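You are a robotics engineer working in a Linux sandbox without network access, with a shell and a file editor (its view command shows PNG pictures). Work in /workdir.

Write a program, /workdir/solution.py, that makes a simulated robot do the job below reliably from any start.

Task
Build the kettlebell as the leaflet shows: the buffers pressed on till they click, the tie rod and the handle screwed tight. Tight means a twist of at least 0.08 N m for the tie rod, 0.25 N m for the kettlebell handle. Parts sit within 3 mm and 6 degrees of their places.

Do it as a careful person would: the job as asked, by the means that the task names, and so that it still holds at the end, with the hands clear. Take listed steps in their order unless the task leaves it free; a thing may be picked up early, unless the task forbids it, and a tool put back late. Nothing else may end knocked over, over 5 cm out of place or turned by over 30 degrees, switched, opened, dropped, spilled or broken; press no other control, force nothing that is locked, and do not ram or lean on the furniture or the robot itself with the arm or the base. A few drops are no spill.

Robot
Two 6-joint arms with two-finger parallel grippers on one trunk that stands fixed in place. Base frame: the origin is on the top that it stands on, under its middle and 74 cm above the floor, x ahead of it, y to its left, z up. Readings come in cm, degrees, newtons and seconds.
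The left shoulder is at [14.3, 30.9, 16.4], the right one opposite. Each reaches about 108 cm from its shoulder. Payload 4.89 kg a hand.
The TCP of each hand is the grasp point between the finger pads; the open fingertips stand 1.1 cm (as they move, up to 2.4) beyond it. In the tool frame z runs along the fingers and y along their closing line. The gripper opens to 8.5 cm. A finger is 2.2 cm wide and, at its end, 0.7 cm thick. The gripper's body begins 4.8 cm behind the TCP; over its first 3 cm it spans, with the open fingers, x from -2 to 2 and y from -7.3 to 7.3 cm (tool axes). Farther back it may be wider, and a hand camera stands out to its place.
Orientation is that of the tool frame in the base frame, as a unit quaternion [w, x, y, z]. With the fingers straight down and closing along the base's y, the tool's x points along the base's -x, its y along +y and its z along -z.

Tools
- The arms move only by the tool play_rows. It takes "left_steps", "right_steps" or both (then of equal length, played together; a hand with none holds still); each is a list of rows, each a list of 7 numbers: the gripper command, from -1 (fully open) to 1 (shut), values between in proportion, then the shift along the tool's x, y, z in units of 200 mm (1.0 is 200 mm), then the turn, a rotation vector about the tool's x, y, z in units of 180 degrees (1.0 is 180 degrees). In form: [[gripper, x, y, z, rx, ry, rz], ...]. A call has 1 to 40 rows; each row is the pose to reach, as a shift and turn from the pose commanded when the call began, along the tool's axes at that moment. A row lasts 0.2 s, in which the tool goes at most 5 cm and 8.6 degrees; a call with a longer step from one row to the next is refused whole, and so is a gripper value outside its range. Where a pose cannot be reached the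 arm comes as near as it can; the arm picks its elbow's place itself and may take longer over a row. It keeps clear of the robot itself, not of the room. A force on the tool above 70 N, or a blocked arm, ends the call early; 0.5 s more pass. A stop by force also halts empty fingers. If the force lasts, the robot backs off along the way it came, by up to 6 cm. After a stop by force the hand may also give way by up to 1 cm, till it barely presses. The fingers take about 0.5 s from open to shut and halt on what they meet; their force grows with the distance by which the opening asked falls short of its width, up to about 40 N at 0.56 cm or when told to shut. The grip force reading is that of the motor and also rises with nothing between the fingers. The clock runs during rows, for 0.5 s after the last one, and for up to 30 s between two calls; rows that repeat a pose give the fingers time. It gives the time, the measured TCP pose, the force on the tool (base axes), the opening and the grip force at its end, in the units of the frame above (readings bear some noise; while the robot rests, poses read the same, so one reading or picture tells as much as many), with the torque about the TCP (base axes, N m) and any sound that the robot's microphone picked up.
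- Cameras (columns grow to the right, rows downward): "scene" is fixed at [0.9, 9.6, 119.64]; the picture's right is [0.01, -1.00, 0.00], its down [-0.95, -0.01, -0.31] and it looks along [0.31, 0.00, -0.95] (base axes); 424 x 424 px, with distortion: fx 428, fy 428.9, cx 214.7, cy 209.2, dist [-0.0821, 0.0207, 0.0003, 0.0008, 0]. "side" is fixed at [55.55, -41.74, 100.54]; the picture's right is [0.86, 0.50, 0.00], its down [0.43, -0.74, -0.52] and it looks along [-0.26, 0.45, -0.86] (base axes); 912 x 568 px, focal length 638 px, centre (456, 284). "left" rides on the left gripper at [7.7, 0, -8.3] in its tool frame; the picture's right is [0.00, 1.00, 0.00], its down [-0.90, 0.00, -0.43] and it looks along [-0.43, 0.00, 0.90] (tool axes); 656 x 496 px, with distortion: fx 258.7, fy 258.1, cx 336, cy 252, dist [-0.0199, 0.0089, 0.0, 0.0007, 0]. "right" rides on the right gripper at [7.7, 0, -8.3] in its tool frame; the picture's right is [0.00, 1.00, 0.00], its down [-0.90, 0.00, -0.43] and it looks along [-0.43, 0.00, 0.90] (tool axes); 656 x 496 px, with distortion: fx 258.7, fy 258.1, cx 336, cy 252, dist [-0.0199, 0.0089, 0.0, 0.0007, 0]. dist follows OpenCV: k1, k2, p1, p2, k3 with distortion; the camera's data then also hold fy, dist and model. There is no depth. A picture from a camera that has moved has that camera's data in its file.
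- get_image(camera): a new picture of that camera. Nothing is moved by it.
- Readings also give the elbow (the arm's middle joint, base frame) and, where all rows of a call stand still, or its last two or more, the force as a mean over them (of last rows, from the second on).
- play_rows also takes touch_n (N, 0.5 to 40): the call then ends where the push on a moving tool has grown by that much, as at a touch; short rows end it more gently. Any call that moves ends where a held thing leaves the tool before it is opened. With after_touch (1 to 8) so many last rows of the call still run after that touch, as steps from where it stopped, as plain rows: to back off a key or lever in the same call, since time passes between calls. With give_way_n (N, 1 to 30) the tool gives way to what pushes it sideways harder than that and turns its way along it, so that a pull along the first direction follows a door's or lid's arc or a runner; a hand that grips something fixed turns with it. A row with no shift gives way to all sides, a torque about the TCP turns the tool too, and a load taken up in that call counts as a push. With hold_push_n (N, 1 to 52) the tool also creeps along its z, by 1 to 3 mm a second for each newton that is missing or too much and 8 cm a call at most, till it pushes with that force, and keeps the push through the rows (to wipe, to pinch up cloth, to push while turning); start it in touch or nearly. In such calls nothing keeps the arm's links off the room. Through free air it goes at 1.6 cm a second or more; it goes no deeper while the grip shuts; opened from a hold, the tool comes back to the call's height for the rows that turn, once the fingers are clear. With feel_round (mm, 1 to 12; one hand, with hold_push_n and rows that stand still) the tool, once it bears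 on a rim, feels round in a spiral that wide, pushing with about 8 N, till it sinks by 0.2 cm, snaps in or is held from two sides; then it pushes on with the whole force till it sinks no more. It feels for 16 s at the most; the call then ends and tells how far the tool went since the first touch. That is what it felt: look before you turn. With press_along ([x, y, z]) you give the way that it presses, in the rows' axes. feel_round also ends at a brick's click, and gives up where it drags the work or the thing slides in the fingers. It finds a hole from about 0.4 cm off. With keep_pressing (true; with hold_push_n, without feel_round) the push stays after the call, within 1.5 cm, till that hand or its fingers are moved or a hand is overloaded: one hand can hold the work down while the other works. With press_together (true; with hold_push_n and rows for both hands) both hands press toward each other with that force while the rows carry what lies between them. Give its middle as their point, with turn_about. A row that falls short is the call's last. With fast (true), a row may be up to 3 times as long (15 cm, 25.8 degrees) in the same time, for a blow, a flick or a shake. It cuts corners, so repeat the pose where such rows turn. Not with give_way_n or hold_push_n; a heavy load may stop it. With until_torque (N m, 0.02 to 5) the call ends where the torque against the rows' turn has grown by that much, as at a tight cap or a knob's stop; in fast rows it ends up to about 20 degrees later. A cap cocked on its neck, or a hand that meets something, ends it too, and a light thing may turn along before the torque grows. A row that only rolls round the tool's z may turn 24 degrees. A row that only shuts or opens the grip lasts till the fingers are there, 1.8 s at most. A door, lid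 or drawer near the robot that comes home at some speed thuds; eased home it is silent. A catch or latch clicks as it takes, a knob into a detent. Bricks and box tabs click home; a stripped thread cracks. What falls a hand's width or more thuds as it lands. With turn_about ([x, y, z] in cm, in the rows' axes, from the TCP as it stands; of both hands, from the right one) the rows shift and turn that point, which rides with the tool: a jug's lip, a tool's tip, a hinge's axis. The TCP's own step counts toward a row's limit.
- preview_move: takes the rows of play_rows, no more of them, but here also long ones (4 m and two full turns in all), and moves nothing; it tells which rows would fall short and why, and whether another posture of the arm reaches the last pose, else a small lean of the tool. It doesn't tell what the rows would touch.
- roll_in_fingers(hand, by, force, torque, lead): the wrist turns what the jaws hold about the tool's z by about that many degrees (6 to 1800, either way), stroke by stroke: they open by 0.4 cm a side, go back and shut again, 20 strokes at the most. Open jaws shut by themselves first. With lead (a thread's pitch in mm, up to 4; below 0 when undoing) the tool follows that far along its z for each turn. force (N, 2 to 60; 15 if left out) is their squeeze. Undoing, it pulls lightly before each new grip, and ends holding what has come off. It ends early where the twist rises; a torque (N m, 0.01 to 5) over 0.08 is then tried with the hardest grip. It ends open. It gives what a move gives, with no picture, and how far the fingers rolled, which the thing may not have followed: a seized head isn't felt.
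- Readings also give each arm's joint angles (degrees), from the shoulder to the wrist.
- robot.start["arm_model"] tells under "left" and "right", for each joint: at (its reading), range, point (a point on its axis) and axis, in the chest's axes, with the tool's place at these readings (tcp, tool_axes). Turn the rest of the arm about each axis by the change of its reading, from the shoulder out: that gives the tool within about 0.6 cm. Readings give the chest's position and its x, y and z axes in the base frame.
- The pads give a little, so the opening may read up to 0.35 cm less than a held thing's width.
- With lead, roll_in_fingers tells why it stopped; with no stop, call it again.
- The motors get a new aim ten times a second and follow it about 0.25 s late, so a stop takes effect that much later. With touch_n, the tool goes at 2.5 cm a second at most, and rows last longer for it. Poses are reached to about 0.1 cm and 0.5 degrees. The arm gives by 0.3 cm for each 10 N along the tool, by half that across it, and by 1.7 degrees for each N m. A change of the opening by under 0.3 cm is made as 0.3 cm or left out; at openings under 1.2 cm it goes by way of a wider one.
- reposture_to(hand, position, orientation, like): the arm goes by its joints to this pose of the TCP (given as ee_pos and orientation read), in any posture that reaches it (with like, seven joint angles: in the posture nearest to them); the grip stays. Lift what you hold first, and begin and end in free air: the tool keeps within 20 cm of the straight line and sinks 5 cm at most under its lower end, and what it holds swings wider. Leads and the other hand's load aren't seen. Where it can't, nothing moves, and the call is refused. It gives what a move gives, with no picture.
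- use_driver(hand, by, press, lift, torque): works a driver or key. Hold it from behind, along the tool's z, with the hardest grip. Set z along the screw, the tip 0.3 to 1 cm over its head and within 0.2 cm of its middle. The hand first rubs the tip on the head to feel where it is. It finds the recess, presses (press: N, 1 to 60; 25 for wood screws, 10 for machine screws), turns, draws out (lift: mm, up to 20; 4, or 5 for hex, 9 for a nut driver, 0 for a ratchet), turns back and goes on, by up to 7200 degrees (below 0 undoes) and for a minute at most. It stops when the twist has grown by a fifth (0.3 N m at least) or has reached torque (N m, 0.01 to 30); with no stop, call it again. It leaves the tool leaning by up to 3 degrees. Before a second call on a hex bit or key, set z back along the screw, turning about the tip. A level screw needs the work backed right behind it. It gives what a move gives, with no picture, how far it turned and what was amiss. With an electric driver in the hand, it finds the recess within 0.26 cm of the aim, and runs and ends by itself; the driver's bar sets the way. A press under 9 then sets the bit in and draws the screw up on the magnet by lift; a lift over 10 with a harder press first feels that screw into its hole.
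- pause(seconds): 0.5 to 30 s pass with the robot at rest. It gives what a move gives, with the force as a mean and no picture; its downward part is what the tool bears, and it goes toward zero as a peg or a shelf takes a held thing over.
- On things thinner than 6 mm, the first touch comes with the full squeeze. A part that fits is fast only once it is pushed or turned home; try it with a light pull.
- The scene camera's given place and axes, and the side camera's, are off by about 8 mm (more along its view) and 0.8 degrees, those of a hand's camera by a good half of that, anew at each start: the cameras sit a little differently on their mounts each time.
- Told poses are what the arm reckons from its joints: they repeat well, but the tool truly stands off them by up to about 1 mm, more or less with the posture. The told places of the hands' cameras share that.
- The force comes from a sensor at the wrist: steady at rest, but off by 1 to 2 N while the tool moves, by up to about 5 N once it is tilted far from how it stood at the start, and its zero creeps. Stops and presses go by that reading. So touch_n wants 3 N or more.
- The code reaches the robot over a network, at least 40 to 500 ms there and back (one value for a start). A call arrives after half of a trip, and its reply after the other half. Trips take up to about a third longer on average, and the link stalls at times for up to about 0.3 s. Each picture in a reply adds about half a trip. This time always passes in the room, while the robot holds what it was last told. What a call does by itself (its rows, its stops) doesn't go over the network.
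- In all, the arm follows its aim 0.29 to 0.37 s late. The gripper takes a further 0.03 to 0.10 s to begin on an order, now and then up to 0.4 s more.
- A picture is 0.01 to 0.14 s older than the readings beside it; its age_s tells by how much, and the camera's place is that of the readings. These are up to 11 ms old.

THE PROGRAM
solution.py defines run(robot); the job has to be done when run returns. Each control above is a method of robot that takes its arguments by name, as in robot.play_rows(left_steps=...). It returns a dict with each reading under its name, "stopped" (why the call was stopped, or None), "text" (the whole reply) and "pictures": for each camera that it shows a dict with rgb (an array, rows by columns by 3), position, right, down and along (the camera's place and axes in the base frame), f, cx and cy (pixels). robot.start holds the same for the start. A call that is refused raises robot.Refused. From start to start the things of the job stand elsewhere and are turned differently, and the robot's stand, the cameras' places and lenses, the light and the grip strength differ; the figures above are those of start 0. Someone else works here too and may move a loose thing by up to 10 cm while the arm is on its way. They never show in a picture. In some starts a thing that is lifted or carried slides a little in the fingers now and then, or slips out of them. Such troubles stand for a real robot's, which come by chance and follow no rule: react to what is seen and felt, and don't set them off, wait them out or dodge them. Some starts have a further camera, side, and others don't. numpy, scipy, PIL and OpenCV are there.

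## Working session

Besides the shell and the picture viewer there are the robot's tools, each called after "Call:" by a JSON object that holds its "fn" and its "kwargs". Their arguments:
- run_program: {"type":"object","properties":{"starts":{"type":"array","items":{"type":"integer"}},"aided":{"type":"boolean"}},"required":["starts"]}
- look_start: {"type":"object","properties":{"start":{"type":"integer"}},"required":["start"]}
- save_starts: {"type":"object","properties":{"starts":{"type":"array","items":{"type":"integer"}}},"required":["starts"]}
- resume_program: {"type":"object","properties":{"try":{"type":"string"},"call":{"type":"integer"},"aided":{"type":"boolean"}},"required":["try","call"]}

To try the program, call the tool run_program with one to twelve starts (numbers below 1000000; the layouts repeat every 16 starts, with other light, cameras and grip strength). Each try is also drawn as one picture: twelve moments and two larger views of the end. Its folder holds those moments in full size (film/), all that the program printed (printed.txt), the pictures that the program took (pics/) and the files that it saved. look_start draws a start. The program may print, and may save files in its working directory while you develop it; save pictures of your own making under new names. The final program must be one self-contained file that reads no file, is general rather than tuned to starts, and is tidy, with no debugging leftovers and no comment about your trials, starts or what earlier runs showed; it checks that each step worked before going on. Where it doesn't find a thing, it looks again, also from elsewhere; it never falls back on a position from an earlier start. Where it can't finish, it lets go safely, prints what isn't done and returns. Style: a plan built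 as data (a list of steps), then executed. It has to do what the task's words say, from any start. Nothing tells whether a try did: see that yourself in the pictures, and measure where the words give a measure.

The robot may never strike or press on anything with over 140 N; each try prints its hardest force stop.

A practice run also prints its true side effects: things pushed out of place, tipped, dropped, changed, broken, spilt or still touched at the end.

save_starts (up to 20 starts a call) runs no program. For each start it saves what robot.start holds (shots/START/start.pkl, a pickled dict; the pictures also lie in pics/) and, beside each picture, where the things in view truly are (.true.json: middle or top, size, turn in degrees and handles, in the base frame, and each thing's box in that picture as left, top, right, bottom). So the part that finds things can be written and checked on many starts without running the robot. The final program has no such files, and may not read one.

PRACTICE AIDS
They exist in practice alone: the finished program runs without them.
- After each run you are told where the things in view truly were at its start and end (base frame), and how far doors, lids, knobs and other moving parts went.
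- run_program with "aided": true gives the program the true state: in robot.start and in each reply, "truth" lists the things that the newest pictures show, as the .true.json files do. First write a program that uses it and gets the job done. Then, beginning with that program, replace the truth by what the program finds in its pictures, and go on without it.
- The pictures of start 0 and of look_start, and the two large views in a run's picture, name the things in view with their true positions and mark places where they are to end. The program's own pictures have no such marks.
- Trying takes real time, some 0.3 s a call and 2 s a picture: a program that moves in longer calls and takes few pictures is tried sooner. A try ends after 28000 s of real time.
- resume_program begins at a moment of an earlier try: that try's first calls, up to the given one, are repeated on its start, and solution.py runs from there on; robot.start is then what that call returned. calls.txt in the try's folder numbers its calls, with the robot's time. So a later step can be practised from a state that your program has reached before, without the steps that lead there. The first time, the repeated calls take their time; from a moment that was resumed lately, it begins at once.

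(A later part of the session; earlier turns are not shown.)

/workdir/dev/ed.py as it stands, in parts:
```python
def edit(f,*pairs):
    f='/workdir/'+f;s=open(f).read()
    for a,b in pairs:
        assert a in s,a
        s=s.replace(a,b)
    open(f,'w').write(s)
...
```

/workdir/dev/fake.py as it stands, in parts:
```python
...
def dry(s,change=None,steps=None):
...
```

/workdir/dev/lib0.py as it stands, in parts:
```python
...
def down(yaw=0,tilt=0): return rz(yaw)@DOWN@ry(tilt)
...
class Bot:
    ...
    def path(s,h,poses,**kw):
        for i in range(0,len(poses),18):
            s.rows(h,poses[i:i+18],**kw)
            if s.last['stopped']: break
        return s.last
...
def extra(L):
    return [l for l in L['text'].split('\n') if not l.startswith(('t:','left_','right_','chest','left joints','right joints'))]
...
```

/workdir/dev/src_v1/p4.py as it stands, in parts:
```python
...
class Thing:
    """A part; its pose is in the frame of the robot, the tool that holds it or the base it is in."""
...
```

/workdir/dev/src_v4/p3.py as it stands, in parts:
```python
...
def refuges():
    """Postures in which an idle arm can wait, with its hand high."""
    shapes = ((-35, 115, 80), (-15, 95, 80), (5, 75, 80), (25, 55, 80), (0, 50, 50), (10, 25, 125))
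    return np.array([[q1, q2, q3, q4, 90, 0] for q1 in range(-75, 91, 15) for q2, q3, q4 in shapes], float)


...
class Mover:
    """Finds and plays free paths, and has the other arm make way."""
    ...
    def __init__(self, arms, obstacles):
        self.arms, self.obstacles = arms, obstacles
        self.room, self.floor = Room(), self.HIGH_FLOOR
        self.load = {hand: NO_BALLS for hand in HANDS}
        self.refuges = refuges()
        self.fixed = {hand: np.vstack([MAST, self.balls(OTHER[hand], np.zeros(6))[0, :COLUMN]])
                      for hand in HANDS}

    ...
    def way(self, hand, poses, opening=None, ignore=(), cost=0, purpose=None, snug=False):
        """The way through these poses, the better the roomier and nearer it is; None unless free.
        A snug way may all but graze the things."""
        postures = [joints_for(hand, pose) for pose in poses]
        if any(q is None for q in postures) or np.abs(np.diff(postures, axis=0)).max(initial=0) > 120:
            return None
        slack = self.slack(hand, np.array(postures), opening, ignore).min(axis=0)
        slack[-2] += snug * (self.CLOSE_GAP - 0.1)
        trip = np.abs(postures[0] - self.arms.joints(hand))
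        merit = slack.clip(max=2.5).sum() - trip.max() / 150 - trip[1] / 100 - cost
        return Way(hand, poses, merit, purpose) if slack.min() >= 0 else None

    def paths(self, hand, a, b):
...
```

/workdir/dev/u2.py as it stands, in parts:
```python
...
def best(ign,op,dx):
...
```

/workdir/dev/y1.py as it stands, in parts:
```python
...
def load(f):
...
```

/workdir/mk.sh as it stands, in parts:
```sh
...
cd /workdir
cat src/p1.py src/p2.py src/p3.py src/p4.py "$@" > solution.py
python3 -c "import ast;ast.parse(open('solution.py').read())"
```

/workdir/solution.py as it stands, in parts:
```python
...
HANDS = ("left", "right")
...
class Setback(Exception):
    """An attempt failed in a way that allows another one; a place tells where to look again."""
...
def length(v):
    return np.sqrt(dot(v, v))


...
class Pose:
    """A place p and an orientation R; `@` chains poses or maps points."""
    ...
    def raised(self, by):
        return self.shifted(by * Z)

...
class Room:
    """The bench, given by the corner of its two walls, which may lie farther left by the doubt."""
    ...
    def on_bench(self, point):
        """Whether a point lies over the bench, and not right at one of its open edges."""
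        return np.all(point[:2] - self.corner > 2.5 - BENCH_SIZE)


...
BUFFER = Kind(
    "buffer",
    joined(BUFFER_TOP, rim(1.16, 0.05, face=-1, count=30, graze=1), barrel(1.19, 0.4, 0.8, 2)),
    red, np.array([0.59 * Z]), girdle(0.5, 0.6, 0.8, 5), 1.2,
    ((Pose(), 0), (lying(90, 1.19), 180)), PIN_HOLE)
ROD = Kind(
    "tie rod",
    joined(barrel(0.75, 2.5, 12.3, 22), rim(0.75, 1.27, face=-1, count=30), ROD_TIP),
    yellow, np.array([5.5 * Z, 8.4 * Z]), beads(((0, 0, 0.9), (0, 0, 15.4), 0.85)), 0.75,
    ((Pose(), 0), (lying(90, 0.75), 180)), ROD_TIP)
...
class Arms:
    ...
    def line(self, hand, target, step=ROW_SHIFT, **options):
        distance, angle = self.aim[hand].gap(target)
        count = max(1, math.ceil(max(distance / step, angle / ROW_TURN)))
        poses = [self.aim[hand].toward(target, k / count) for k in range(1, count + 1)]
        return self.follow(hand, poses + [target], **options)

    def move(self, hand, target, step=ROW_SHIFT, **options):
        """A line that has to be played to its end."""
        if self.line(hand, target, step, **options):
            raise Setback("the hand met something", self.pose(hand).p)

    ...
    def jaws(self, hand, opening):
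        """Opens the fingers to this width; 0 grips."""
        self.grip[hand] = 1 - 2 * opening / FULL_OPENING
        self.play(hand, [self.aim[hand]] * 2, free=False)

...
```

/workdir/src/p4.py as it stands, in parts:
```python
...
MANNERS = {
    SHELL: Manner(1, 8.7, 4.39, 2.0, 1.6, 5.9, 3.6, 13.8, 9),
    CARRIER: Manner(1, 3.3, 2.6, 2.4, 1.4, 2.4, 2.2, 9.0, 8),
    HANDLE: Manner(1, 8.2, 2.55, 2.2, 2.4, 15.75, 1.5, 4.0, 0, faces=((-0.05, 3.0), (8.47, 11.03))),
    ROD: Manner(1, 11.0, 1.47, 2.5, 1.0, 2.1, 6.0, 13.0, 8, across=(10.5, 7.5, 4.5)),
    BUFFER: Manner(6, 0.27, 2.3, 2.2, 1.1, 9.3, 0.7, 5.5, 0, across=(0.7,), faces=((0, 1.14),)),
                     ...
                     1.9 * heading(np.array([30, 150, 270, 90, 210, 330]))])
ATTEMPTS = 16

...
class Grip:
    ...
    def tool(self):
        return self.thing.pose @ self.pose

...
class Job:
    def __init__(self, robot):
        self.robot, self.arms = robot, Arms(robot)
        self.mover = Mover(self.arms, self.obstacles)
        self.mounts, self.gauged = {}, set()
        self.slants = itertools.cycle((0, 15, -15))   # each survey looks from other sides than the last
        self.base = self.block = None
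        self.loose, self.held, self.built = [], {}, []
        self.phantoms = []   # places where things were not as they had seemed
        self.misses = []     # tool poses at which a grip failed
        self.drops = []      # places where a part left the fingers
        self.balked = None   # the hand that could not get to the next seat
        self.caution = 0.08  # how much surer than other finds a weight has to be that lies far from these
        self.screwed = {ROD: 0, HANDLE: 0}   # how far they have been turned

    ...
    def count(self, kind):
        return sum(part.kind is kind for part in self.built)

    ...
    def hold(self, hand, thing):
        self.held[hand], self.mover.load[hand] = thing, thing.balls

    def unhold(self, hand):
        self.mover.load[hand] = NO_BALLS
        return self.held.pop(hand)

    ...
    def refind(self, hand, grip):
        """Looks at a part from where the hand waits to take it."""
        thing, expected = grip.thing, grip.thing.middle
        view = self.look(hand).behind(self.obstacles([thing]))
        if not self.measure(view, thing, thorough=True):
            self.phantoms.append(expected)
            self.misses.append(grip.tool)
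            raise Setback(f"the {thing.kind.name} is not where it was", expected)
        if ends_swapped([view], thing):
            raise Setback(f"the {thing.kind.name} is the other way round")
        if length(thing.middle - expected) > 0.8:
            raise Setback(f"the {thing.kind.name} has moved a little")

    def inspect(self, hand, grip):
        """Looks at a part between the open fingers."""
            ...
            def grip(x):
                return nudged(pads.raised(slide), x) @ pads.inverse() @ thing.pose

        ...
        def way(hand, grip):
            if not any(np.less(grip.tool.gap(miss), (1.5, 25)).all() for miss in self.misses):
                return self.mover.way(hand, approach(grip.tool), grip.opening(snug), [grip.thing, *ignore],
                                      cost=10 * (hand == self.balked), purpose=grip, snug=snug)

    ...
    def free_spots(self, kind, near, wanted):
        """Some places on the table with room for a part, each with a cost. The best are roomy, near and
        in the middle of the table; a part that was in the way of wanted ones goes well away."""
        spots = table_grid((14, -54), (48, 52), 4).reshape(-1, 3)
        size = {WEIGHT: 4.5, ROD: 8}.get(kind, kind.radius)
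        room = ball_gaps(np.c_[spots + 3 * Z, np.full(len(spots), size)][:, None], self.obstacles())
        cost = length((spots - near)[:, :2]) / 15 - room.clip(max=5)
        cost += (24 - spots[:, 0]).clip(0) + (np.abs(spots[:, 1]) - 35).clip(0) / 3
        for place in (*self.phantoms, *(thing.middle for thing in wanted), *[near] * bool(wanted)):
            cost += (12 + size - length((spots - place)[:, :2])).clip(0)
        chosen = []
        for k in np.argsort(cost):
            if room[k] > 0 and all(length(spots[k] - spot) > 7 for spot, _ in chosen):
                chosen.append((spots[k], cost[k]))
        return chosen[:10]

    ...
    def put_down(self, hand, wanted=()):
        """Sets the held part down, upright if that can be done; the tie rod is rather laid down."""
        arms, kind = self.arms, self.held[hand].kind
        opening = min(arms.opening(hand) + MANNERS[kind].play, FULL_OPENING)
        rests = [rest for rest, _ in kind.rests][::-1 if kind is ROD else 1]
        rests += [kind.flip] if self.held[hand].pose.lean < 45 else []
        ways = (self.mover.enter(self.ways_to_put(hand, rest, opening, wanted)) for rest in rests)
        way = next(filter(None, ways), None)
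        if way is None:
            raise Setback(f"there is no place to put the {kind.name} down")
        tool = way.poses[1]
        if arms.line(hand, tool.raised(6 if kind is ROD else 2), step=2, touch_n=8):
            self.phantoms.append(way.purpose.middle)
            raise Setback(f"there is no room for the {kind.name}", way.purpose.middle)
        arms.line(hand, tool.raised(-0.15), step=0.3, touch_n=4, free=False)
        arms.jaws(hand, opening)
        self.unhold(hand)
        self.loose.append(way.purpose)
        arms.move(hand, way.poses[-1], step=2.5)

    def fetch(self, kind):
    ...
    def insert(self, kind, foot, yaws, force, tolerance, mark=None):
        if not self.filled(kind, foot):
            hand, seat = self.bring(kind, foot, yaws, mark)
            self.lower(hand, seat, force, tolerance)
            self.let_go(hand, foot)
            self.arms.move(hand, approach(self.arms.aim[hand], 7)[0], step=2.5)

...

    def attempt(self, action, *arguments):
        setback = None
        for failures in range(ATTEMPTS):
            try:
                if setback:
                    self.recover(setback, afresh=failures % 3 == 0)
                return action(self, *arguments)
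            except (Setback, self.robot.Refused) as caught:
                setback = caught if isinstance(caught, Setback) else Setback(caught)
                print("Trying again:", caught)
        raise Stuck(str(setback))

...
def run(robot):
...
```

View /workdir/runs/044_start85/film.png

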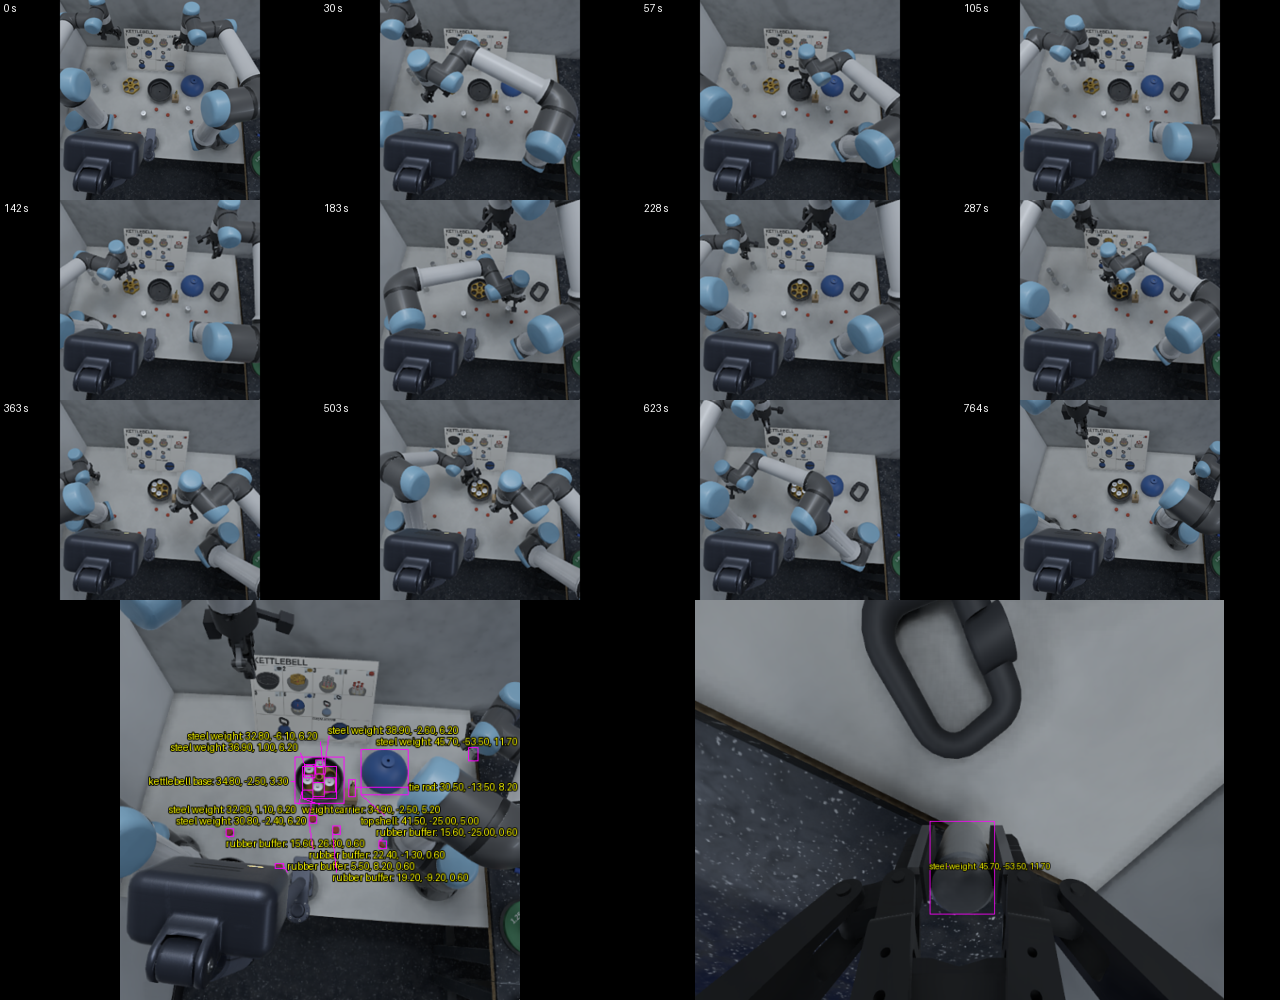

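```bash
cd /workdir && grep -B1 "    ! Setback there is no room" runs/044_start85/log.txt | grep "#" | cut -c1-110; for r in 044_start89 044_start94 043_start73; do echo == $r; grep -B6 -A8 "fell short" runs/$r/log.txt | grep -v "adjust x" | cut -c1-200 | head -20; done
```

```text
    #275 t607 R 6r {'touch_n': 8} [31.88 19.25  5.96] y-29.8 l0.2 w3.31 F[ 0.5  0.3 -4. ] T[0.01 0.15 0.02] st
    #280 t620 R 6r {'touch_n': 8} [27.57 33.95  5.99] y0.2 l0.2 w3.31 F[ 0.4 -0.2 -4.7] T[0.05 0.16 0.02] stop
    #285 t635 R 6r {'touch_n': 8} [46.03 32.5   5.97] y-89.8 l0.2 w3.31 F[ 0.9  0.5 -2.6] T[0.01 0.09 0.01] st
    #289 t648 R 6r {'touch_n': 8} [19.82  8.76  5.96] y30.0 l0.2 w3.31 F[ 0.4 -0.5 -5. ] T[0.03 0.14 0.01] sto
    #293 t660 R 6r {'touch_n': 8} [ 20.85 -15.84   5.97] y-59.7 l0.3 w3.31 F[ 0.6 -0.6 -4.7] T[0.16 0.13 0.01]
    #298 t674 R 6r {'touch_n': 8} [46.02  7.55  6.68] y90.0 l0.3 w3.31 F[ 0.4 -0.5 -2.5] T[-0.01  0.06  0.01] 
    #302 t685 R 6r {'touch_n': 8} [ 28.08 -27.2    6.65] y150.2 l0.3 w3.31 F[ 0.5  0.5 -5.3] T[-0.11  0.01  0.
    #307 t699 R 6r {'touch_n': 8} [ 31.86 -52.74   6.62] y-29.7 l0.3 w3.31 F[ 0.4  0.5 -3.8] T[-0.03  0.12  0.
    #311 t711 R 6r {'touch_n': 8} [ 46.03 -12.45   6.62] y90.2 l0.2 w3.31 F[ 0.6  0.6 -5.3] T[-0.17  0.06  0.0
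    #316 t726 R 6r {'touch_n': 8} [31.9  43.18  6.64] y-29.9 l0.2 w3.31 F[ 0.6  0.2 -4.1] T[0.02 0.14 0.02] st
    #321 t739 R 6r {'touch_n': 8} [22.07 32.51  6.61] y-89.8 l0.2 w3.31 F[ 1.3  0.1 -5.5] T[0.06 0.18 0.02] st
    #325 t751 R 6r {'touch_n': 8} [ 31.22 -31.82   6.57] y-119.9 l0.4 w3.31 F[ 1.3 -0.4 -3.2] T[0.08 0.07 0.02
    #329 t761 R 6r {'touch_n': 8} [ 44.83 -51.86   6.7 ] y-59.9 l0.2 w3.31 F[ 1.3 -0.3 -3.2] T[0.03 0.1  0.  ]
== 044_start89
      settle [-0.08  0.07  0.  ] 0.81
      =  buffer<[ 14.08 -30.36   0.  ] yaw 0.0 lean 0.0> (0.0s)
    #357 t737 L 2r  [ 12.55 -27.63  13.84] y-60.1 l14.9 w4.55 F[ 0.1 -0.1  0.1] T[0.01 0.02 0.04]  
    #358 t742 L 7r {'touch_n': 5} [ 13.68 -29.75   4.9 ] y-60.1 l14.9 w4.55 F[ 0.5  0.  -0.2] T[-0.01  0.07  0.03]  
    ! NoWay the arm fell short
  ! NoWay the arm fell short
> recover the arm fell short
  #359 t744 L 5r  [ 12.67 -27.83  12.89] y-60.1 l14.9 w4.55 F[ 1.4 -0.7 -1.6] T[0.05 0.17 0.  ]  
  #360 t746 R 2r  [ -7.4  -17.69  33.85] y153.4 l0.3 w1.48 F[-0.3  0.6  0.2] T[-0.09 -0.04 -0.01]  
  #361 t749 L 11r  [ 43.43 -14.45  37.6 ] y-30.7 l0.3 w4.55 F[ 1.4 -0.7 -1.2] T[0.11 0.19 0.01]  
> bring buffer [ 2.05 -3.55  9.3 ] [300, 480] f
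  #362 t752 L 11r  [ 14.05 -30.36  13.63] y0.1 l0.1 w4.55 F[ 0.9  0.  -0.8] T[0.02 0.12 0.02]  
  #363 PREVIEW left hand would fall short: row 3 (row 3: the arm would meet the robot's body; short by 2.8 cm and 0.0 degrees; no clear posture reaches the last pose from here; it does with the tool t
  #364 t756 L 9r  [ 12.52 -27.64  13.87] y-60.2 l15.1 w4.55 F[ 1.  -0.6 -0.5] T[0.06 0.12 0.02]  
  #365 PREVIEW left hand would fall short: row 3 (row 3: the arm would meet the robot's body; short by 2.1 cm and 0.0 degrees; no clear posture reaches the last pose from here; it does with the tool t
== 044_start94
  > refind left handle<[ 19.  -39.2   2.4] yaw 150.0 lean 96.4> rank 165
    #469 LOOK v94 left
    settle [-0.09  0.04  0.  ] 0.82
    =  handle<[ 18.91 -39.17   2.4 ] yaw 149.8 lean 96.4> (0.0s)
  #470 t961 L 2r  [ 20.38 -36.74  14.15] y-30.1 l6.5 w5.29 F[0.3 0.  0.6] T[-0.02  0.05  0.01]  
  #471 t966 L 7r {'touch_n': 5} [ 19.76 -37.71   4.25] y-30.1 l6.5 w5.29 F[0.5 0.1 1. ] T[-0.01  0.09  0.  ]  
  ! NoWay the arm fell short
> recover the arm fell short
  #472 t967 L 5r  [ 20.23 -36.89  12.28] y-30.1 l6.5 w5.29 F[0.2 0.3 0.7] T[-0.07  0.01 -0.01]  
  #473 t970 L 11r  [ 43.69 -14.7   37.52] y-6.7 l0.3 w5.29 F[ 0.  -0.3  0.7] T[ 0.03 -0.02  0.  ]  
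#474 t973 L 11r  [ 20.36 -36.76  14.17] y-30.2 l6.3 w5.29 F[0.2 0.  0.7] T[-0.01  0.01  0.02]  
#475 PREVIEW left hand would fall short: row 3 (row 3: the arm would meet the robot's body; short by 1.1 cm and 0.0 degrees; no clear posture reaches the last pose from here; it does with the tool tur
#476 t976 L 12r  [ 21.84 -37.88  14.17] y-122.3 l9.9 w5.29 F[0.3 0.3 0.5] T[-0.05  0.04  0.01]  
#477 t980 L 13r  [ 23.08 -38.35  14.33] y148.1 l16.1 w5.29 F[1.1 0.5 0.3] T[-0.09  0.16  0.03]  
> take left handle<[ 18.91 -39.17   2.4 ] yaw 149.8 lean 96.4> rank 180 False
  #479 t981 L 2r  [ 23.08 -38.34  14.33] y148.2 l16.1 w5.29 F[1.2 0.5 0.4] T[-0.09  0.16  0.01]  
== 043_start73
      settle [0.05 0.02 0.  ] 0.81
      =  buffer<[ 14.02 -30.41   0.  ] yaw 0.0 lean 0.0> (0.0s)
    #348 t717 L 2r  [ 12.41 -27.71  13.81] y-59.7 l14.8 w4.51 F[0.7 0.4 0.6] T[-0.02  0.13  0.  ]  
    #349 t722 L 7r {'touch_n': 5} [ 13.6  -29.77   5.06] y-59.7 l14.8 w4.51 F[0.7 0.8 1.2] T[-0.07  0.14  0.  ]  
    ! NoWay the arm fell short
  ! NoWay the arm fell short
> recover the arm fell short
  #350 t724 L 5r  [ 12.53 -27.91  13.  ] y-60.1 l14.9 w4.51 F[0.8 0.5 0.1] T[-0.06  0.15 -0.02]  
  #351 t725 R 2r  [ -7.41 -17.77  33.85] y154.0 l0.2 w1.47 F[-0.6  0.  -0.1] T[-0.01 -0.11  0.01]  
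  #352 t729 L 11r  [ 43.61 -14.49  37.6 ] y-30.9 l0.2 w4.51 F[ 0.4  0.2 -0.4] T[-0.04  0.07  0.03]  
> bring buffer [ 2.05 -3.55  9.3 ] [300, 480] f
  #353 t732 L 11r  [ 12.42 -27.69  13.87] y-60.0 l14.9 w4.51 F[0.7 0.8 0.2] T[-0.1   0.13 -0.02]  
  #354 PREVIEW left hand would fall short: row 3 (row 3: the arm would meet the robot's body; short by 2.3 cm and 0.0 degrees; no clear posture reaches the last pose from here; it does with the tool t
  #355 t735 L 9r  [ 15.6  -27.69  13.86] y-120.0 l14.8 w4.51 F[-0.3  0.3  0.2] T[-0.04 -0.04  0.01]  
  > take left buffer<[ 14.02 -30.41   0.  ] yaw 0.0 lean 0.0> rank 15 False
```

```bash
cd /workdir && python3 - <<'E'
import sys; sys.path.insert(0,'dev')
from ed import edit,swap
edit('src/p4.py',
("""        tool = way.poses[1]
        if arms.line(hand, tool.raised(6 if kind is ROD else 2), step=2, touch_n=8):
            self.phantoms.append(way.purpose.middle)
            raise Setback(f"there is no room for the {kind.name}", way.purpose.middle)
        arms.line(hand, tool.raised(-0.15), step=0.3, touch_n=4, free=False)
        arms.jaws(hand, opening)
        self.unhold(hand)
        self.loose.append(way.purpose)
        arms.move(hand, way.poses[-1], step=2.5)
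""","""        tool, place = way.poses[1], way.purpose.middle
        early = arms.line(hand, tool.raised(6 if kind is ROD else 2), step=2, touch_n=8)
        if not early:
            arms.line(hand, tool.raised(-0.15), step=0.3, touch_n=4, free=False)
        elif self.bumped is not self.held[hand]:
            self.bumped = self.held[hand]
            self.phantoms.append(place)
            raise Setback(f"there is no room for the {kind.name}", place)
        arms.jaws(hand, opening)
        self.unhold(hand)
        self.loose.append(way.purpose)
        arms.move(hand, way.poses[-1], step=2.5)
        if early:
            self.drops.append(place)
            raise Setback(f"the {kind.name} had sagged in the fingers", place)
"""),
('''        """Sets the held part down, upright if that can be done; the tie rod is rather laid down."""
''','''        """Sets the held part down, upright if that can be done; the tie rod is rather laid down.
        A part that touches too early at two places hangs lower than it did, and is let go there."""
'''),
("""        self.caution = 0.08 ""","""        self.bumped = None   # the held part that touched too early when it was to be put down
        self.caution = 0.08 """),
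("""            if room[k] > 0 and all(length(spots[k] - spot) > 7 for spot, _ in chosen):
""","""            apart = all(length(spots[k] - spot) > 7 for spot, _ in chosen)
            if room[k] > 0 and apart and self.mover.room.on_bench(spots[k] - size):
"""),
("ATTEMPTS = 16","ATTEMPTS = 24"))
E
cat > dev/resume2.py <<'E'
"""resume2.py RUNFOLDER vN STEP_INDEX [extra.py]: builds a solution.py that goes on from that picture of a run."""
import sys,pickle,base64,subprocess
d=pickle.load(open(f'/workdir/runs/{sys.argv[1]}/{sys.argv[2]}.pkl','rb'))
blob=base64.b64encode(pickle.dumps(d['state'])).decode()
open('/workdir/dev/_res.py','w').write(f'''
import base64
_init = Job.__init__
def _init2(job, robot):
    _init(job, robot)
    s = pickle.loads(base64.b64decode("{blob}")); K = {{k.name: k for k in MANNERS}}; P = lambda p: p and Pose(*p)
    job.base, job.block = P(s["base"]), P(s["block"]); job.mover.room = Room(*s["room"]); job.mover.floor = s["floor"]
    job.loose = [Thing(K[k], P(p)) for k, p in s["loose"]]; job.built = [Thing(K[k], P(p)) for k, p in s["built"]]
    for h, (k, p) in s["held"].items(): job.hold(h, Thing(K[k], P(p))); job.arms.grip[h] = 1
    job.mounts.update({{h: P(m) for h, m in s["mounts"].items()}}); job.gauged = set(HANDS); job.arms.clicks = job.count(BUFFER)
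Job.__init__ = _init2
PLAN = PLAN[{sys.argv[3]}]
''')
subprocess.run(['/workdir/mk.sh','dev/hook.py','dev/_res.py',*['dev/'+f for f in sys.argv[4:]]],check=True)
print('call',d['call'])
E
python3 dev/resume2.py 044_start85 v67 7:9; sed -n 262,272p runs/044_start85/calls.txt | cut -c1-120
```

```text
call 266
262 575.9 s play_rows
263 579.5 s play_rows
264 580.0 s preview_move
265 581.9 s play_rows
266 582.4 s get_image
267 584.3 s play_rows
268 590.0 s play_rows
269 590.5 s get_image
270 593.2 s play_rows
271 595.6 s play_rows
272 600.1 s play_rows
```

Call:
{"fn": "resume_program", "kwargs": {"try": "044_start85", "call": 266}}

```text
start 85: the program ran to its end; ended at 856 s after 112 calls; force stops 0; side effects: none; picture: runs/045_start85/film.png
truly, at the start (base frame, cm): kettlebell base middle [34.8, -2.5, 3.3], turned -2.0 degrees; weight carrier middle [38.3, 18.0, 2.8], turned 16.0 degrees; steel weight middle [52.5, 32.8, 3.8], turned 100.0 degrees; steel weight middle [17.5, 6.4, 3.8], turned 102.0 degrees; steel weight middle [46.2, 49.1, 3.8], turned -21.0 degrees; steel weight middle [38.9, 43.7, 3.8], turned 102.0 degrees; steel weight middle [34.3, 35.2, 3.8], turned 171.0 degrees; steel weight middle [23.0, -22.0, 3.8], turned -112.0 degrees; top shell middle [41.5, -25.0, 5.0], turned -90.0 degrees; rubber buffer middle [15.6, 26.3, 0.6], turned 89.0 degrees; rubber buffer middle [5.5, 8.2, 0.6], turned 7.0 degrees; rubber buffer middle [22.4, -1.3, 0.6], turned 103.0 degrees; rubber buffer middle [15.6, -25.0, 0.6], turned -134.0 degrees; rubber buffer middle [19.2, -9.2, 0.6], turned 112.0 degrees; rubber buffer middle [23.3, -34.7, 0.6], turned -79.0 degrees; tie rod middle [30.5, -13.5, 8.2], turned -90.0 degrees
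truly, at the end (base frame, cm): kettlebell base middle [34.8, -2.5, 3.3], turned -2.0 degrees; weight carrier middle [34.8, -2.5, 5.2], turned -1.0 degrees; steel weight middle [37.0, 1.0, 6.2], turned -21.0 degrees; steel weight middle [32.9, 1.1, 6.2], turned 130.0 degrees; steel weight middle [36.8, -6.1, 6.2], turned -131.0 degrees; steel weight middle [32.7, -6.1, 6.2], turned 71.0 degrees; steel weight middle [30.8, -2.4, 6.2], turned 79.0 degrees; steel weight middle [39.0, -2.6, 6.2], turned -20.0 degrees; top shell middle [41.5, -25.0, 5.0], turned -90.0 degrees; rubber buffer middle [15.6, 26.3, 0.6], turned 89.0 degrees; rubber buffer middle [5.5, 8.2, 0.6], turned 7.0 degrees; rubber buffer middle [22.4, -1.3, 0.6], turned 103.0 degrees; rubber buffer middle [15.6, -25.0, 0.6], turned -134.0 degrees; rubber buffer middle [39.0, -2.6, 9.9], turned -173.0 degrees; rubber buffer middle [23.3, -34.7, 0.6], turned -79.0 degrees; tie rod middle [30.5, -13.5, 8.2], turned -90.0 degrees
Trying again: there is no room for the weight
Trying again: the weight had sagged in the fingers
Trying again: the part slipped out of the fingers
The kettlebell is built.
calls 112 cpu 17
```

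```bash
cd /workdir && grep -v "adjust x\|LOOK" runs/045_start85/log.txt | cut -c1-200 | sed -n 14,110p
```

```text
    #9 t600 R 6r  [32.63  9.89 13.64] y-61.2 l0.1 w3.31 F[ 0.9  0.5 -5.9] T[0.01 0.15 0.  ]  
  > put_down right []
    #10 t604 L 4r  [45.85 38.8  40.07] y140.3 l0.1 w1.48 F[ 0.1 -0.6 -0.1] T[ 0.09  0.02 -0.01]  
    #11 t606 R 5r  [31.9  19.22 13.52] y-30.0 l0.0 w3.31 F[ 0.3 -0.4 -5.1] T[0.1  0.11 0.01]  
    #13 t611 R 6r {'touch_n': 8} [31.89 19.29  5.58] y-30.1 l0.1 w3.31 F[-0.2 -0.2 -4.7] T[0.08 0.03 0.02] stopped in row 6 (right hand): the force on the tool changed by as muc 
    ! Setback there is no room for the weight
  ! Setback there is no room for the weight
> recover there is no room for the weight
  #14 t614 R 5r  [31.86 19.28 13.62] y-30.1 l0.1 w3.31 F[ 0.5 -0.1 -5.3] T[0.05 0.13 0.  ]  
  > put_down right
    #15 t618 L 7r  [53.11 15.44 41.28] y110.4 l0.1 w1.48 F[ 0.  -0.1  0. ] T[0.02 0.   0.  ]  
    #16 t620 R 5r  [27.48 34.08 13.53] y-0.1 l0.2 w3.31 F[ 0.4 -0.4 -5.1] T[0.07 0.12 0.01]  
    #18 t625 R 6r {'touch_n': 8} [27.61 34.08  5.58] y-0.2 l0.0 w3.31 F[ 0.1  0.3 -4.5] T[0.   0.07 0.  ] stopped in row 5 (right hand): the force on the tool changed by as muc 
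    #19 t627 R 2r  [27.6  34.08  5.6 ] y-0.2 l0.2 w5.51 F[ 0.2 -0.6 -0.1] T[0.07 0.03 0.  ]  
    #20 t629 R 5r  [27.59 34.03 13.51] y-0.2 l0.2 w5.51 F[ 0.8 -0.7 -0.1] T[0.1  0.1  0.01]  
    ! Setback the weight had sagged in the fingers
  ! Setback the weight had sagged in the fingers
> recover the weight had sagged in the fingers
  > look_round [30.   34.    1.69]
    > looks_at [30.   34.    1.69]
      #21 t632 L 7r  [45.98 28.61 59.86] y125.3 l0.2 w1.48 F[ 0.8 -0.6  0.2] T[0.1  0.11 0.  ]  
      #22 t635 R 11r  [30.38 32.09 27.96] y-80.0 l0.1 w5.51 F[ 0.5  0.4 -0.8] T[-0.05  0.06  0.  ]  
      #24 t638 R 7r  [31.48 32.75 28.  ] y-39.9 l0.3 w5.51 F[ 0.1 -0.5  0. ] T[0.07 0.01 0.01]  
      #26 t644 R 17r  [30.37 36.   28.03] y80.0 l0.2 w5.51 F[ 1.4 -0.2  0.3] T[0.03 0.19 0.  ]  
      = [v3, v4, v5]  (0.3s)
    > scan [v3, v4, v5] [16. 20.] [44. 48.]
      search weight [18.1 28.4]0.28 [27.6 34.9]0.42 [22.4 34.4]0.57
      =  missing [] (3.5s)
    > scan [v3, v4, v5] [4. 8.] [56. 60.]
      =  missing [] (0.0s)
    =   (3.9s)
  =   (3.9s)
> bring weight [ 2.05 -3.55  2.4 ] [300, 480] f
  #28 t652 R 13r  [57.04  2.86 37.52] y46.8 l0.1 w5.51 F[ 0.   0.3 -0.5] T[-0.05  0.    0.01]  
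  #29 t657 L 19r  [38.94 33.97 13.73] y-1.4 l44.9 w1.48 F[ 0.  -2.8 -0.1] T[ 0.27 -0.02 -0.26]  
  > take left weight<[22.39 34.39  1.69] yaw 88.5 lean 90.0> rank 45 False
    #31 t659 L 2r  [38.94 33.96 13.74] y-1.4 l44.9 w5.62 F[ 0.  -2.7  0.3] T[ 0.24 -0.05 -0.25]  
    > refind left weight<[22.39 34.39  1.69] yaw 88.5 lean 90.0> rank 45
      settle [-0.07  0.03  0.  ] 0.55
      =  weight<[22.32 34.43  1.69] yaw 88.0 lean 90.0> (0.2s)
    #33 t662 L 2r  [38.96 33.86 13.7 ] y-1.8 l44.9 w5.62 F[-0.1 -2.8 -0.3] T[ 0.27  0.01 -0.26]  
    #34 t669 L 9r {'touch_n': 5} [27.88 34.3   2.69] y-1.8 l44.9 w5.62 F[ 0.3 -2.6 -0.7] T[ 0.26  0.08 -0.25]  
    > inspect left weight<[22.32 34.43  1.69] yaw 88.0 lean 90.0> rank 45
      settle [ 0.02 -0.04  0.  ] 0.38
    #36 t672 L 2r  [27.89 34.3   2.7 ] y-2.0 l44.9 w3.35 F[-0.1 -2.2  0.7] T[ 0.23  0.03 -0.26]  
    #37 t675 L 8r  [38.9  33.86 13.69] y-2.1 l44.7 w3.35 F[ 0.1 -2.4 -4.8] T[ 0.21 -0.12 -0.23]  
  > put_down left []
    #38 t682 L 17r  [37.52 33.13 16.51] y60.0 l45.1 w3.31 F[-0.7  0.7 -5.3] T[-0.11 -0.04 -0.12]  
    #40 t687 L 6r {'touch_n': 8} [37.47 33.12  7.54] y60.0 l45.2 w3.31 F[-1.1  1.6 -5.3] T[-0.2  -0.06 -0.19]  
    #41 t690 L 9r {'touch_n': 4} [37.56 33.17  5.77] y60.0 l45.2 w3.31 F[-0.7  0.9 -4.4] T[-0.16 -0.03 -0.14] stopped in row 9 (left hand): the force on the tool changed by as much 
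    #42 t692 L 2r  [37.55 33.17  5.76] y60.1 l45.4 w5.62 F[-0.9  1.  -0.6] T[-0.09 -0.09 -0.16]  
    #43 t695 L 8r  [31.93 23.59 16.55] y60.1 l45.4 w5.62 F[-0.6  1.3 -1.4] T[-0.03 -0.08 -0.15]  
  #44 t698 L 12r  [36.67  8.65 62.09] y76.2 l7.2 w5.62 F[ 0.8 -0.4 -0.1] T[ 0.07  0.11 -0.02]  
  #45 t702 L 12r  [ 46.04   3.22 100.35] y59.8 l90.1 w5.62 F[ 2.6 -0.6 -1.5] T[-0.23 -0.2  -0.25]  
  #46 t705 R 11r  [37.99 34.08 18.72] y60.0 l0.2 w5.51 F[ 0.8 -0.6 -0.7] T[0.08 0.1  0.01]  
  > take right weight<[38. 34.  0.] yaw 150.1 lean 0.0> rank 0 False
    #48 t707 R 2r  [38.02 34.06 18.73] y60.0 l0.3 w5.51 F[ 0.7 -0.6 -0.6] T[0.1  0.08 0.01]  
    > refind right weight<[38. 34.  0.] yaw 150.1 lean 0.0> rank 0
      settle [ 0.12 -0.02  0.  ] 0.58
      =  weight<[38.12 33.98  0.  ] yaw 150.1 lean 0.0> (0.0s)
    #50 t710 R 2r  [38.12 33.96 18.74] y60.0 l0.3 w5.51 F[ 0.4 -0.4 -0.8] T[0.06 0.07 0.  ]  
    #51 t716 R 7r {'touch_n': 5} [38.1  33.98  7.68] y60.0 l0.3 w5.51 F[ 0.9 -0.5  0.5] T[0.07 0.12 0.01]  
    > inspect right weight<[38.12 33.98  0.  ] yaw 150.1 lean 0.0> rank 0
      settle [-0.07 -0.02  0.  ] 0.64
    #53 t719 R 2r  [38.08 33.97  7.71] y60.0 l0.3 w3.31 F[ 1.  -0.6  0.1] T[0.13 0.19 0.01]  
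    #54 t720 R 6r  [38.11 33.98 15.89] y60.0 l0.4 w0.0 F[ 0.3 -0.2 -0.1] T[0.04 0.04 0.  ] stopped in row 4 (right hand): the held thing left the tool; the comma 
    ! Setback the part slipped out of the fingers
  ! Setback the part slipped out of the fingers
> recover the part slipped out of the fingers
  #55 t722 R 2r  [38.11 33.98 15.89] y60.0 l0.3 w1.48 F[ 0.5  0.4 -0.1] T[-0.05  0.06  0.  ]  
  > look_round [38.11 33.98 15.89]
    > looks_at [38.11 33.98 15.89]
      #56 t728 R 20r  [36.27 33.3  28.01] y-160.1 l0.3 w1.48 F[ 1.  -0.3 -0.9] T[0.04 0.15 0.01]  
      #58 t732 R 11r  [56.99  2.95 37.62] y171.6 l0.2 w1.48 F[0.  0.  0.3] T[ 0.   -0.01  0.  ]  
      #59 t735 L 11r  [56.69 22.73 60.01] y61.2 l39.3 w5.62 F[1.2 1.  0.2] T[-0.14  0.14 -0.15]  
      #60 t738 L 11r  [39.71 35.25 28.  ] y40.0 l0.3 w5.62 F[ 0.7 -0.4  0.1] T[ 0.08  0.11 -0.02]  
      #62 t742 L 7r  [38.54 35.89 27.97] y80.0 l0.1 w5.62 F[0.4 0.  0.6] T[0.03 0.05 0.  ]  
      = [v10, v11, v12]  (0.4s)
    > scan [v10, v11, v12] [24.11 19.98] [52.11 47.98]
      search weight [38.1 34. ]0.43 [51.4 16.4]0.28
      =  missing [] (3.5s)
    > scan [v10, v11, v12] [12.11  7.98] [64.11 59.98]
      =  missing [] (0.0s)
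    =   (3.9s)
  =   (3.9s)
> bring weight [ 2.05 -3.55  2.4 ] [300, 480] f
  #64 t748 L 4r  [38.19 33.95 18.74] y75.0 l0.2 w5.62 F[0.7 0.  0.4] T[0.01 0.1  0.01]  
  > take left weight<[38.15 33.98  0.  ] yaw 0.0 lean 0.0> rank 0 False
    #66 t750 L 2r  [38.18 33.96 18.73] y75.0 l0.2 w5.62 F[ 0.8 -0.1  0.2] T[ 0.02  0.12 -0.01]  
    > refind left weight<[38.15 33.98  0.  ] yaw 0.0 lean 0.0> rank 0
      settle [ 0.01 -0.09  0.  ] 0.64
      =  weight<[38.15 33.89  0.  ] yaw 0.0 lean 0.0> (0.0s)
    #68 t752 L 2r  [38.22 33.87 18.72] y75.0 l0.2 w5.62 F[ 0.4 -0.3  0.3] T[ 0.05  0.06 -0.01]  
    #69 t758 L 7r {'touch_n': 5} [38.09 33.85  7.71] y75.0 l0.2 w5.62 F[0.5 0.1 0.4] T[ 0.01  0.08 -0.01]  
    > inspect left weight<[38.15 33.89  0.  ] yaw 0.0 lean 0.0> rank 0
      settle [-0.06 -0.    0.  ] 0.66
    #71 t761 L 2r  [38.06 33.85  7.71] y75.0 l0.2 w3.38 F[ 0.2 -0.2  0.3] T[ 0.03  0.01 -0.01]  
```

```bash
cd /workdir && python3 - <<'E'
import sys; sys.path.insert(0,'dev')
from ed import edit,swap
edit('src/p3.py',
("""        self.refuges = refuges()
""","""        self.refuges = refuges()
        self.dice, self.whim = np.random.default_rng(0), 0   # chance adds up to the whim to a way's merit
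"""),
("""trip[1] / 100 - cost
""","""trip[1] / 100 - cost
        merit += self.whim * self.dice.random()
"""))
edit('src/p4.py',
("""        if length(thing.middle - expected) > 0.8:
""","""        if length(thing.middle - expected) > 0.8:
            if self.mover.whim:   # it may only seem so from here
                self.misses.append(grip.tool)
"""),
("""    def attempt(self, action, *arguments):
        setback = None
        for failures in range(ATTEMPTS):
""","""    def attempt(self, action, *arguments):
        \"\"\"Tries a step till it works; one that keeps failing is tried in other ways than the best.\"\"\"
        setback = None
        for failures in range(ATTEMPTS):
            self.mover.whim = 2 * min(failures // 3, 2)
"""))
E
./mk.sh && awk 'length>110' solution.py; cd dev && cat > rnd5.py <<'E'
"""Whole plan with the largest whim all along."""
from fake import *
off.Mover.whim=property(lambda s:4,lambda s,v:None)
for s in range(int(sys.argv[1]),16,2): print(dry(s)[1][:220],flush=True)
E
(timeout 550 python3 rnd5.py 0 > o1.txt 2>&1 & timeout 550 python3 rnd5.py 1 > o2.txt 2>&1; wait); cat o1.txt o2.txt; cd .. && ./mk.sh dev/hook.py
```

```text
0 ok calls 365 rows 1929 noway 12 ['relay weight 15->lean0', 'relay weight 30->lean0', 'relay buffer 15->lean0', 'relay buffer 15->lean0'] 26s
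2 ok calls 381 rows 2057 noway 6 ['relay weight 15->lean0', 'relay weight 15->lean0', 'relay buffer 30->lean0', 'relay shell 0->lean0', 'snug buffer', 'relay buffer 30->lean0', 'one watch'] 33s
4 ok calls 330 rows 1776 noway 1 ['relay buffer 30->lean0'] 9s
6 ok calls 384 rows 1996 noway 5 ['relay weight 30->lean0', 'relay weight 30->lean0', 'relay buffer 15->lean0', 'relay buffer 15->lean0', 'relay buffer 15->lean0', 'one watch'] 32s
8 ok calls 330 rows 1699 noway 0 ['relay buffer 45->lean0'] 8s
10 ok calls 344 rows 1803 noway 0 ['relay buffer 15->lean0', 'relay buffer 15->lean0'] 13s
12 ok calls 337 rows 1687 noway 1 ['relay weight 15->lean0', 'relay weight 15->lean0'] 16s
14 ok calls 338 rows 1795 noway 2 ['relay weight 15->lean0', 'relay handle 90->lean96', 'one watch'] 15s
1 ok calls 335 rows 1785 noway 1 ['relay buffer 15->lean0'] 10s
3 ok calls 326 rows 1665 noway 3 ['relay weight 15->lean0'] 11s
5 ok calls 340 rows 1763 noway 0 ['relay weight 15->lean0', 'relay buffer 30->lean0'] 16s
7 ok calls 341 rows 1761 noway 21 ['relay weight 15->lean0', 'relay weight 30->lean0'] 18s
9 ok calls 328 rows 1677 noway 1 ['relay buffer 15->lean0'] 10s
11 ok calls 333 rows 1772 noway 0 ['relay weight 30->lean0'] 10s
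13 ok calls 343 rows 1832 noway 1 ['relay weight 15->lean0', 'relay buffer 15->lean0', 'one watch'] 16s
15 ok calls 360 rows 1912 noway 7 ['relay weight 15->lean0', 'relay buffer 15->lean0', 'relay buffer 30->lean0'] 19s
```

```bash
cd /workdir && ls && wc -l src/*.py solution.py && cat mk.sh
```

```text
dev
mk.sh
pics
runs
shots
solution.py
src
start0
   269 src/p1.py
   513 src/p2.py
   293 src/p3.py
   950 src/p4.py
  2134 solution.py
  4159 total
#!/bin/bash
cd /workdir
cat src/p1.py src/p2.py src/p3.py src/p4.py "$@" > solution.py
python3 -c "import ast;ast.parse(open('solution.py').read())"
```

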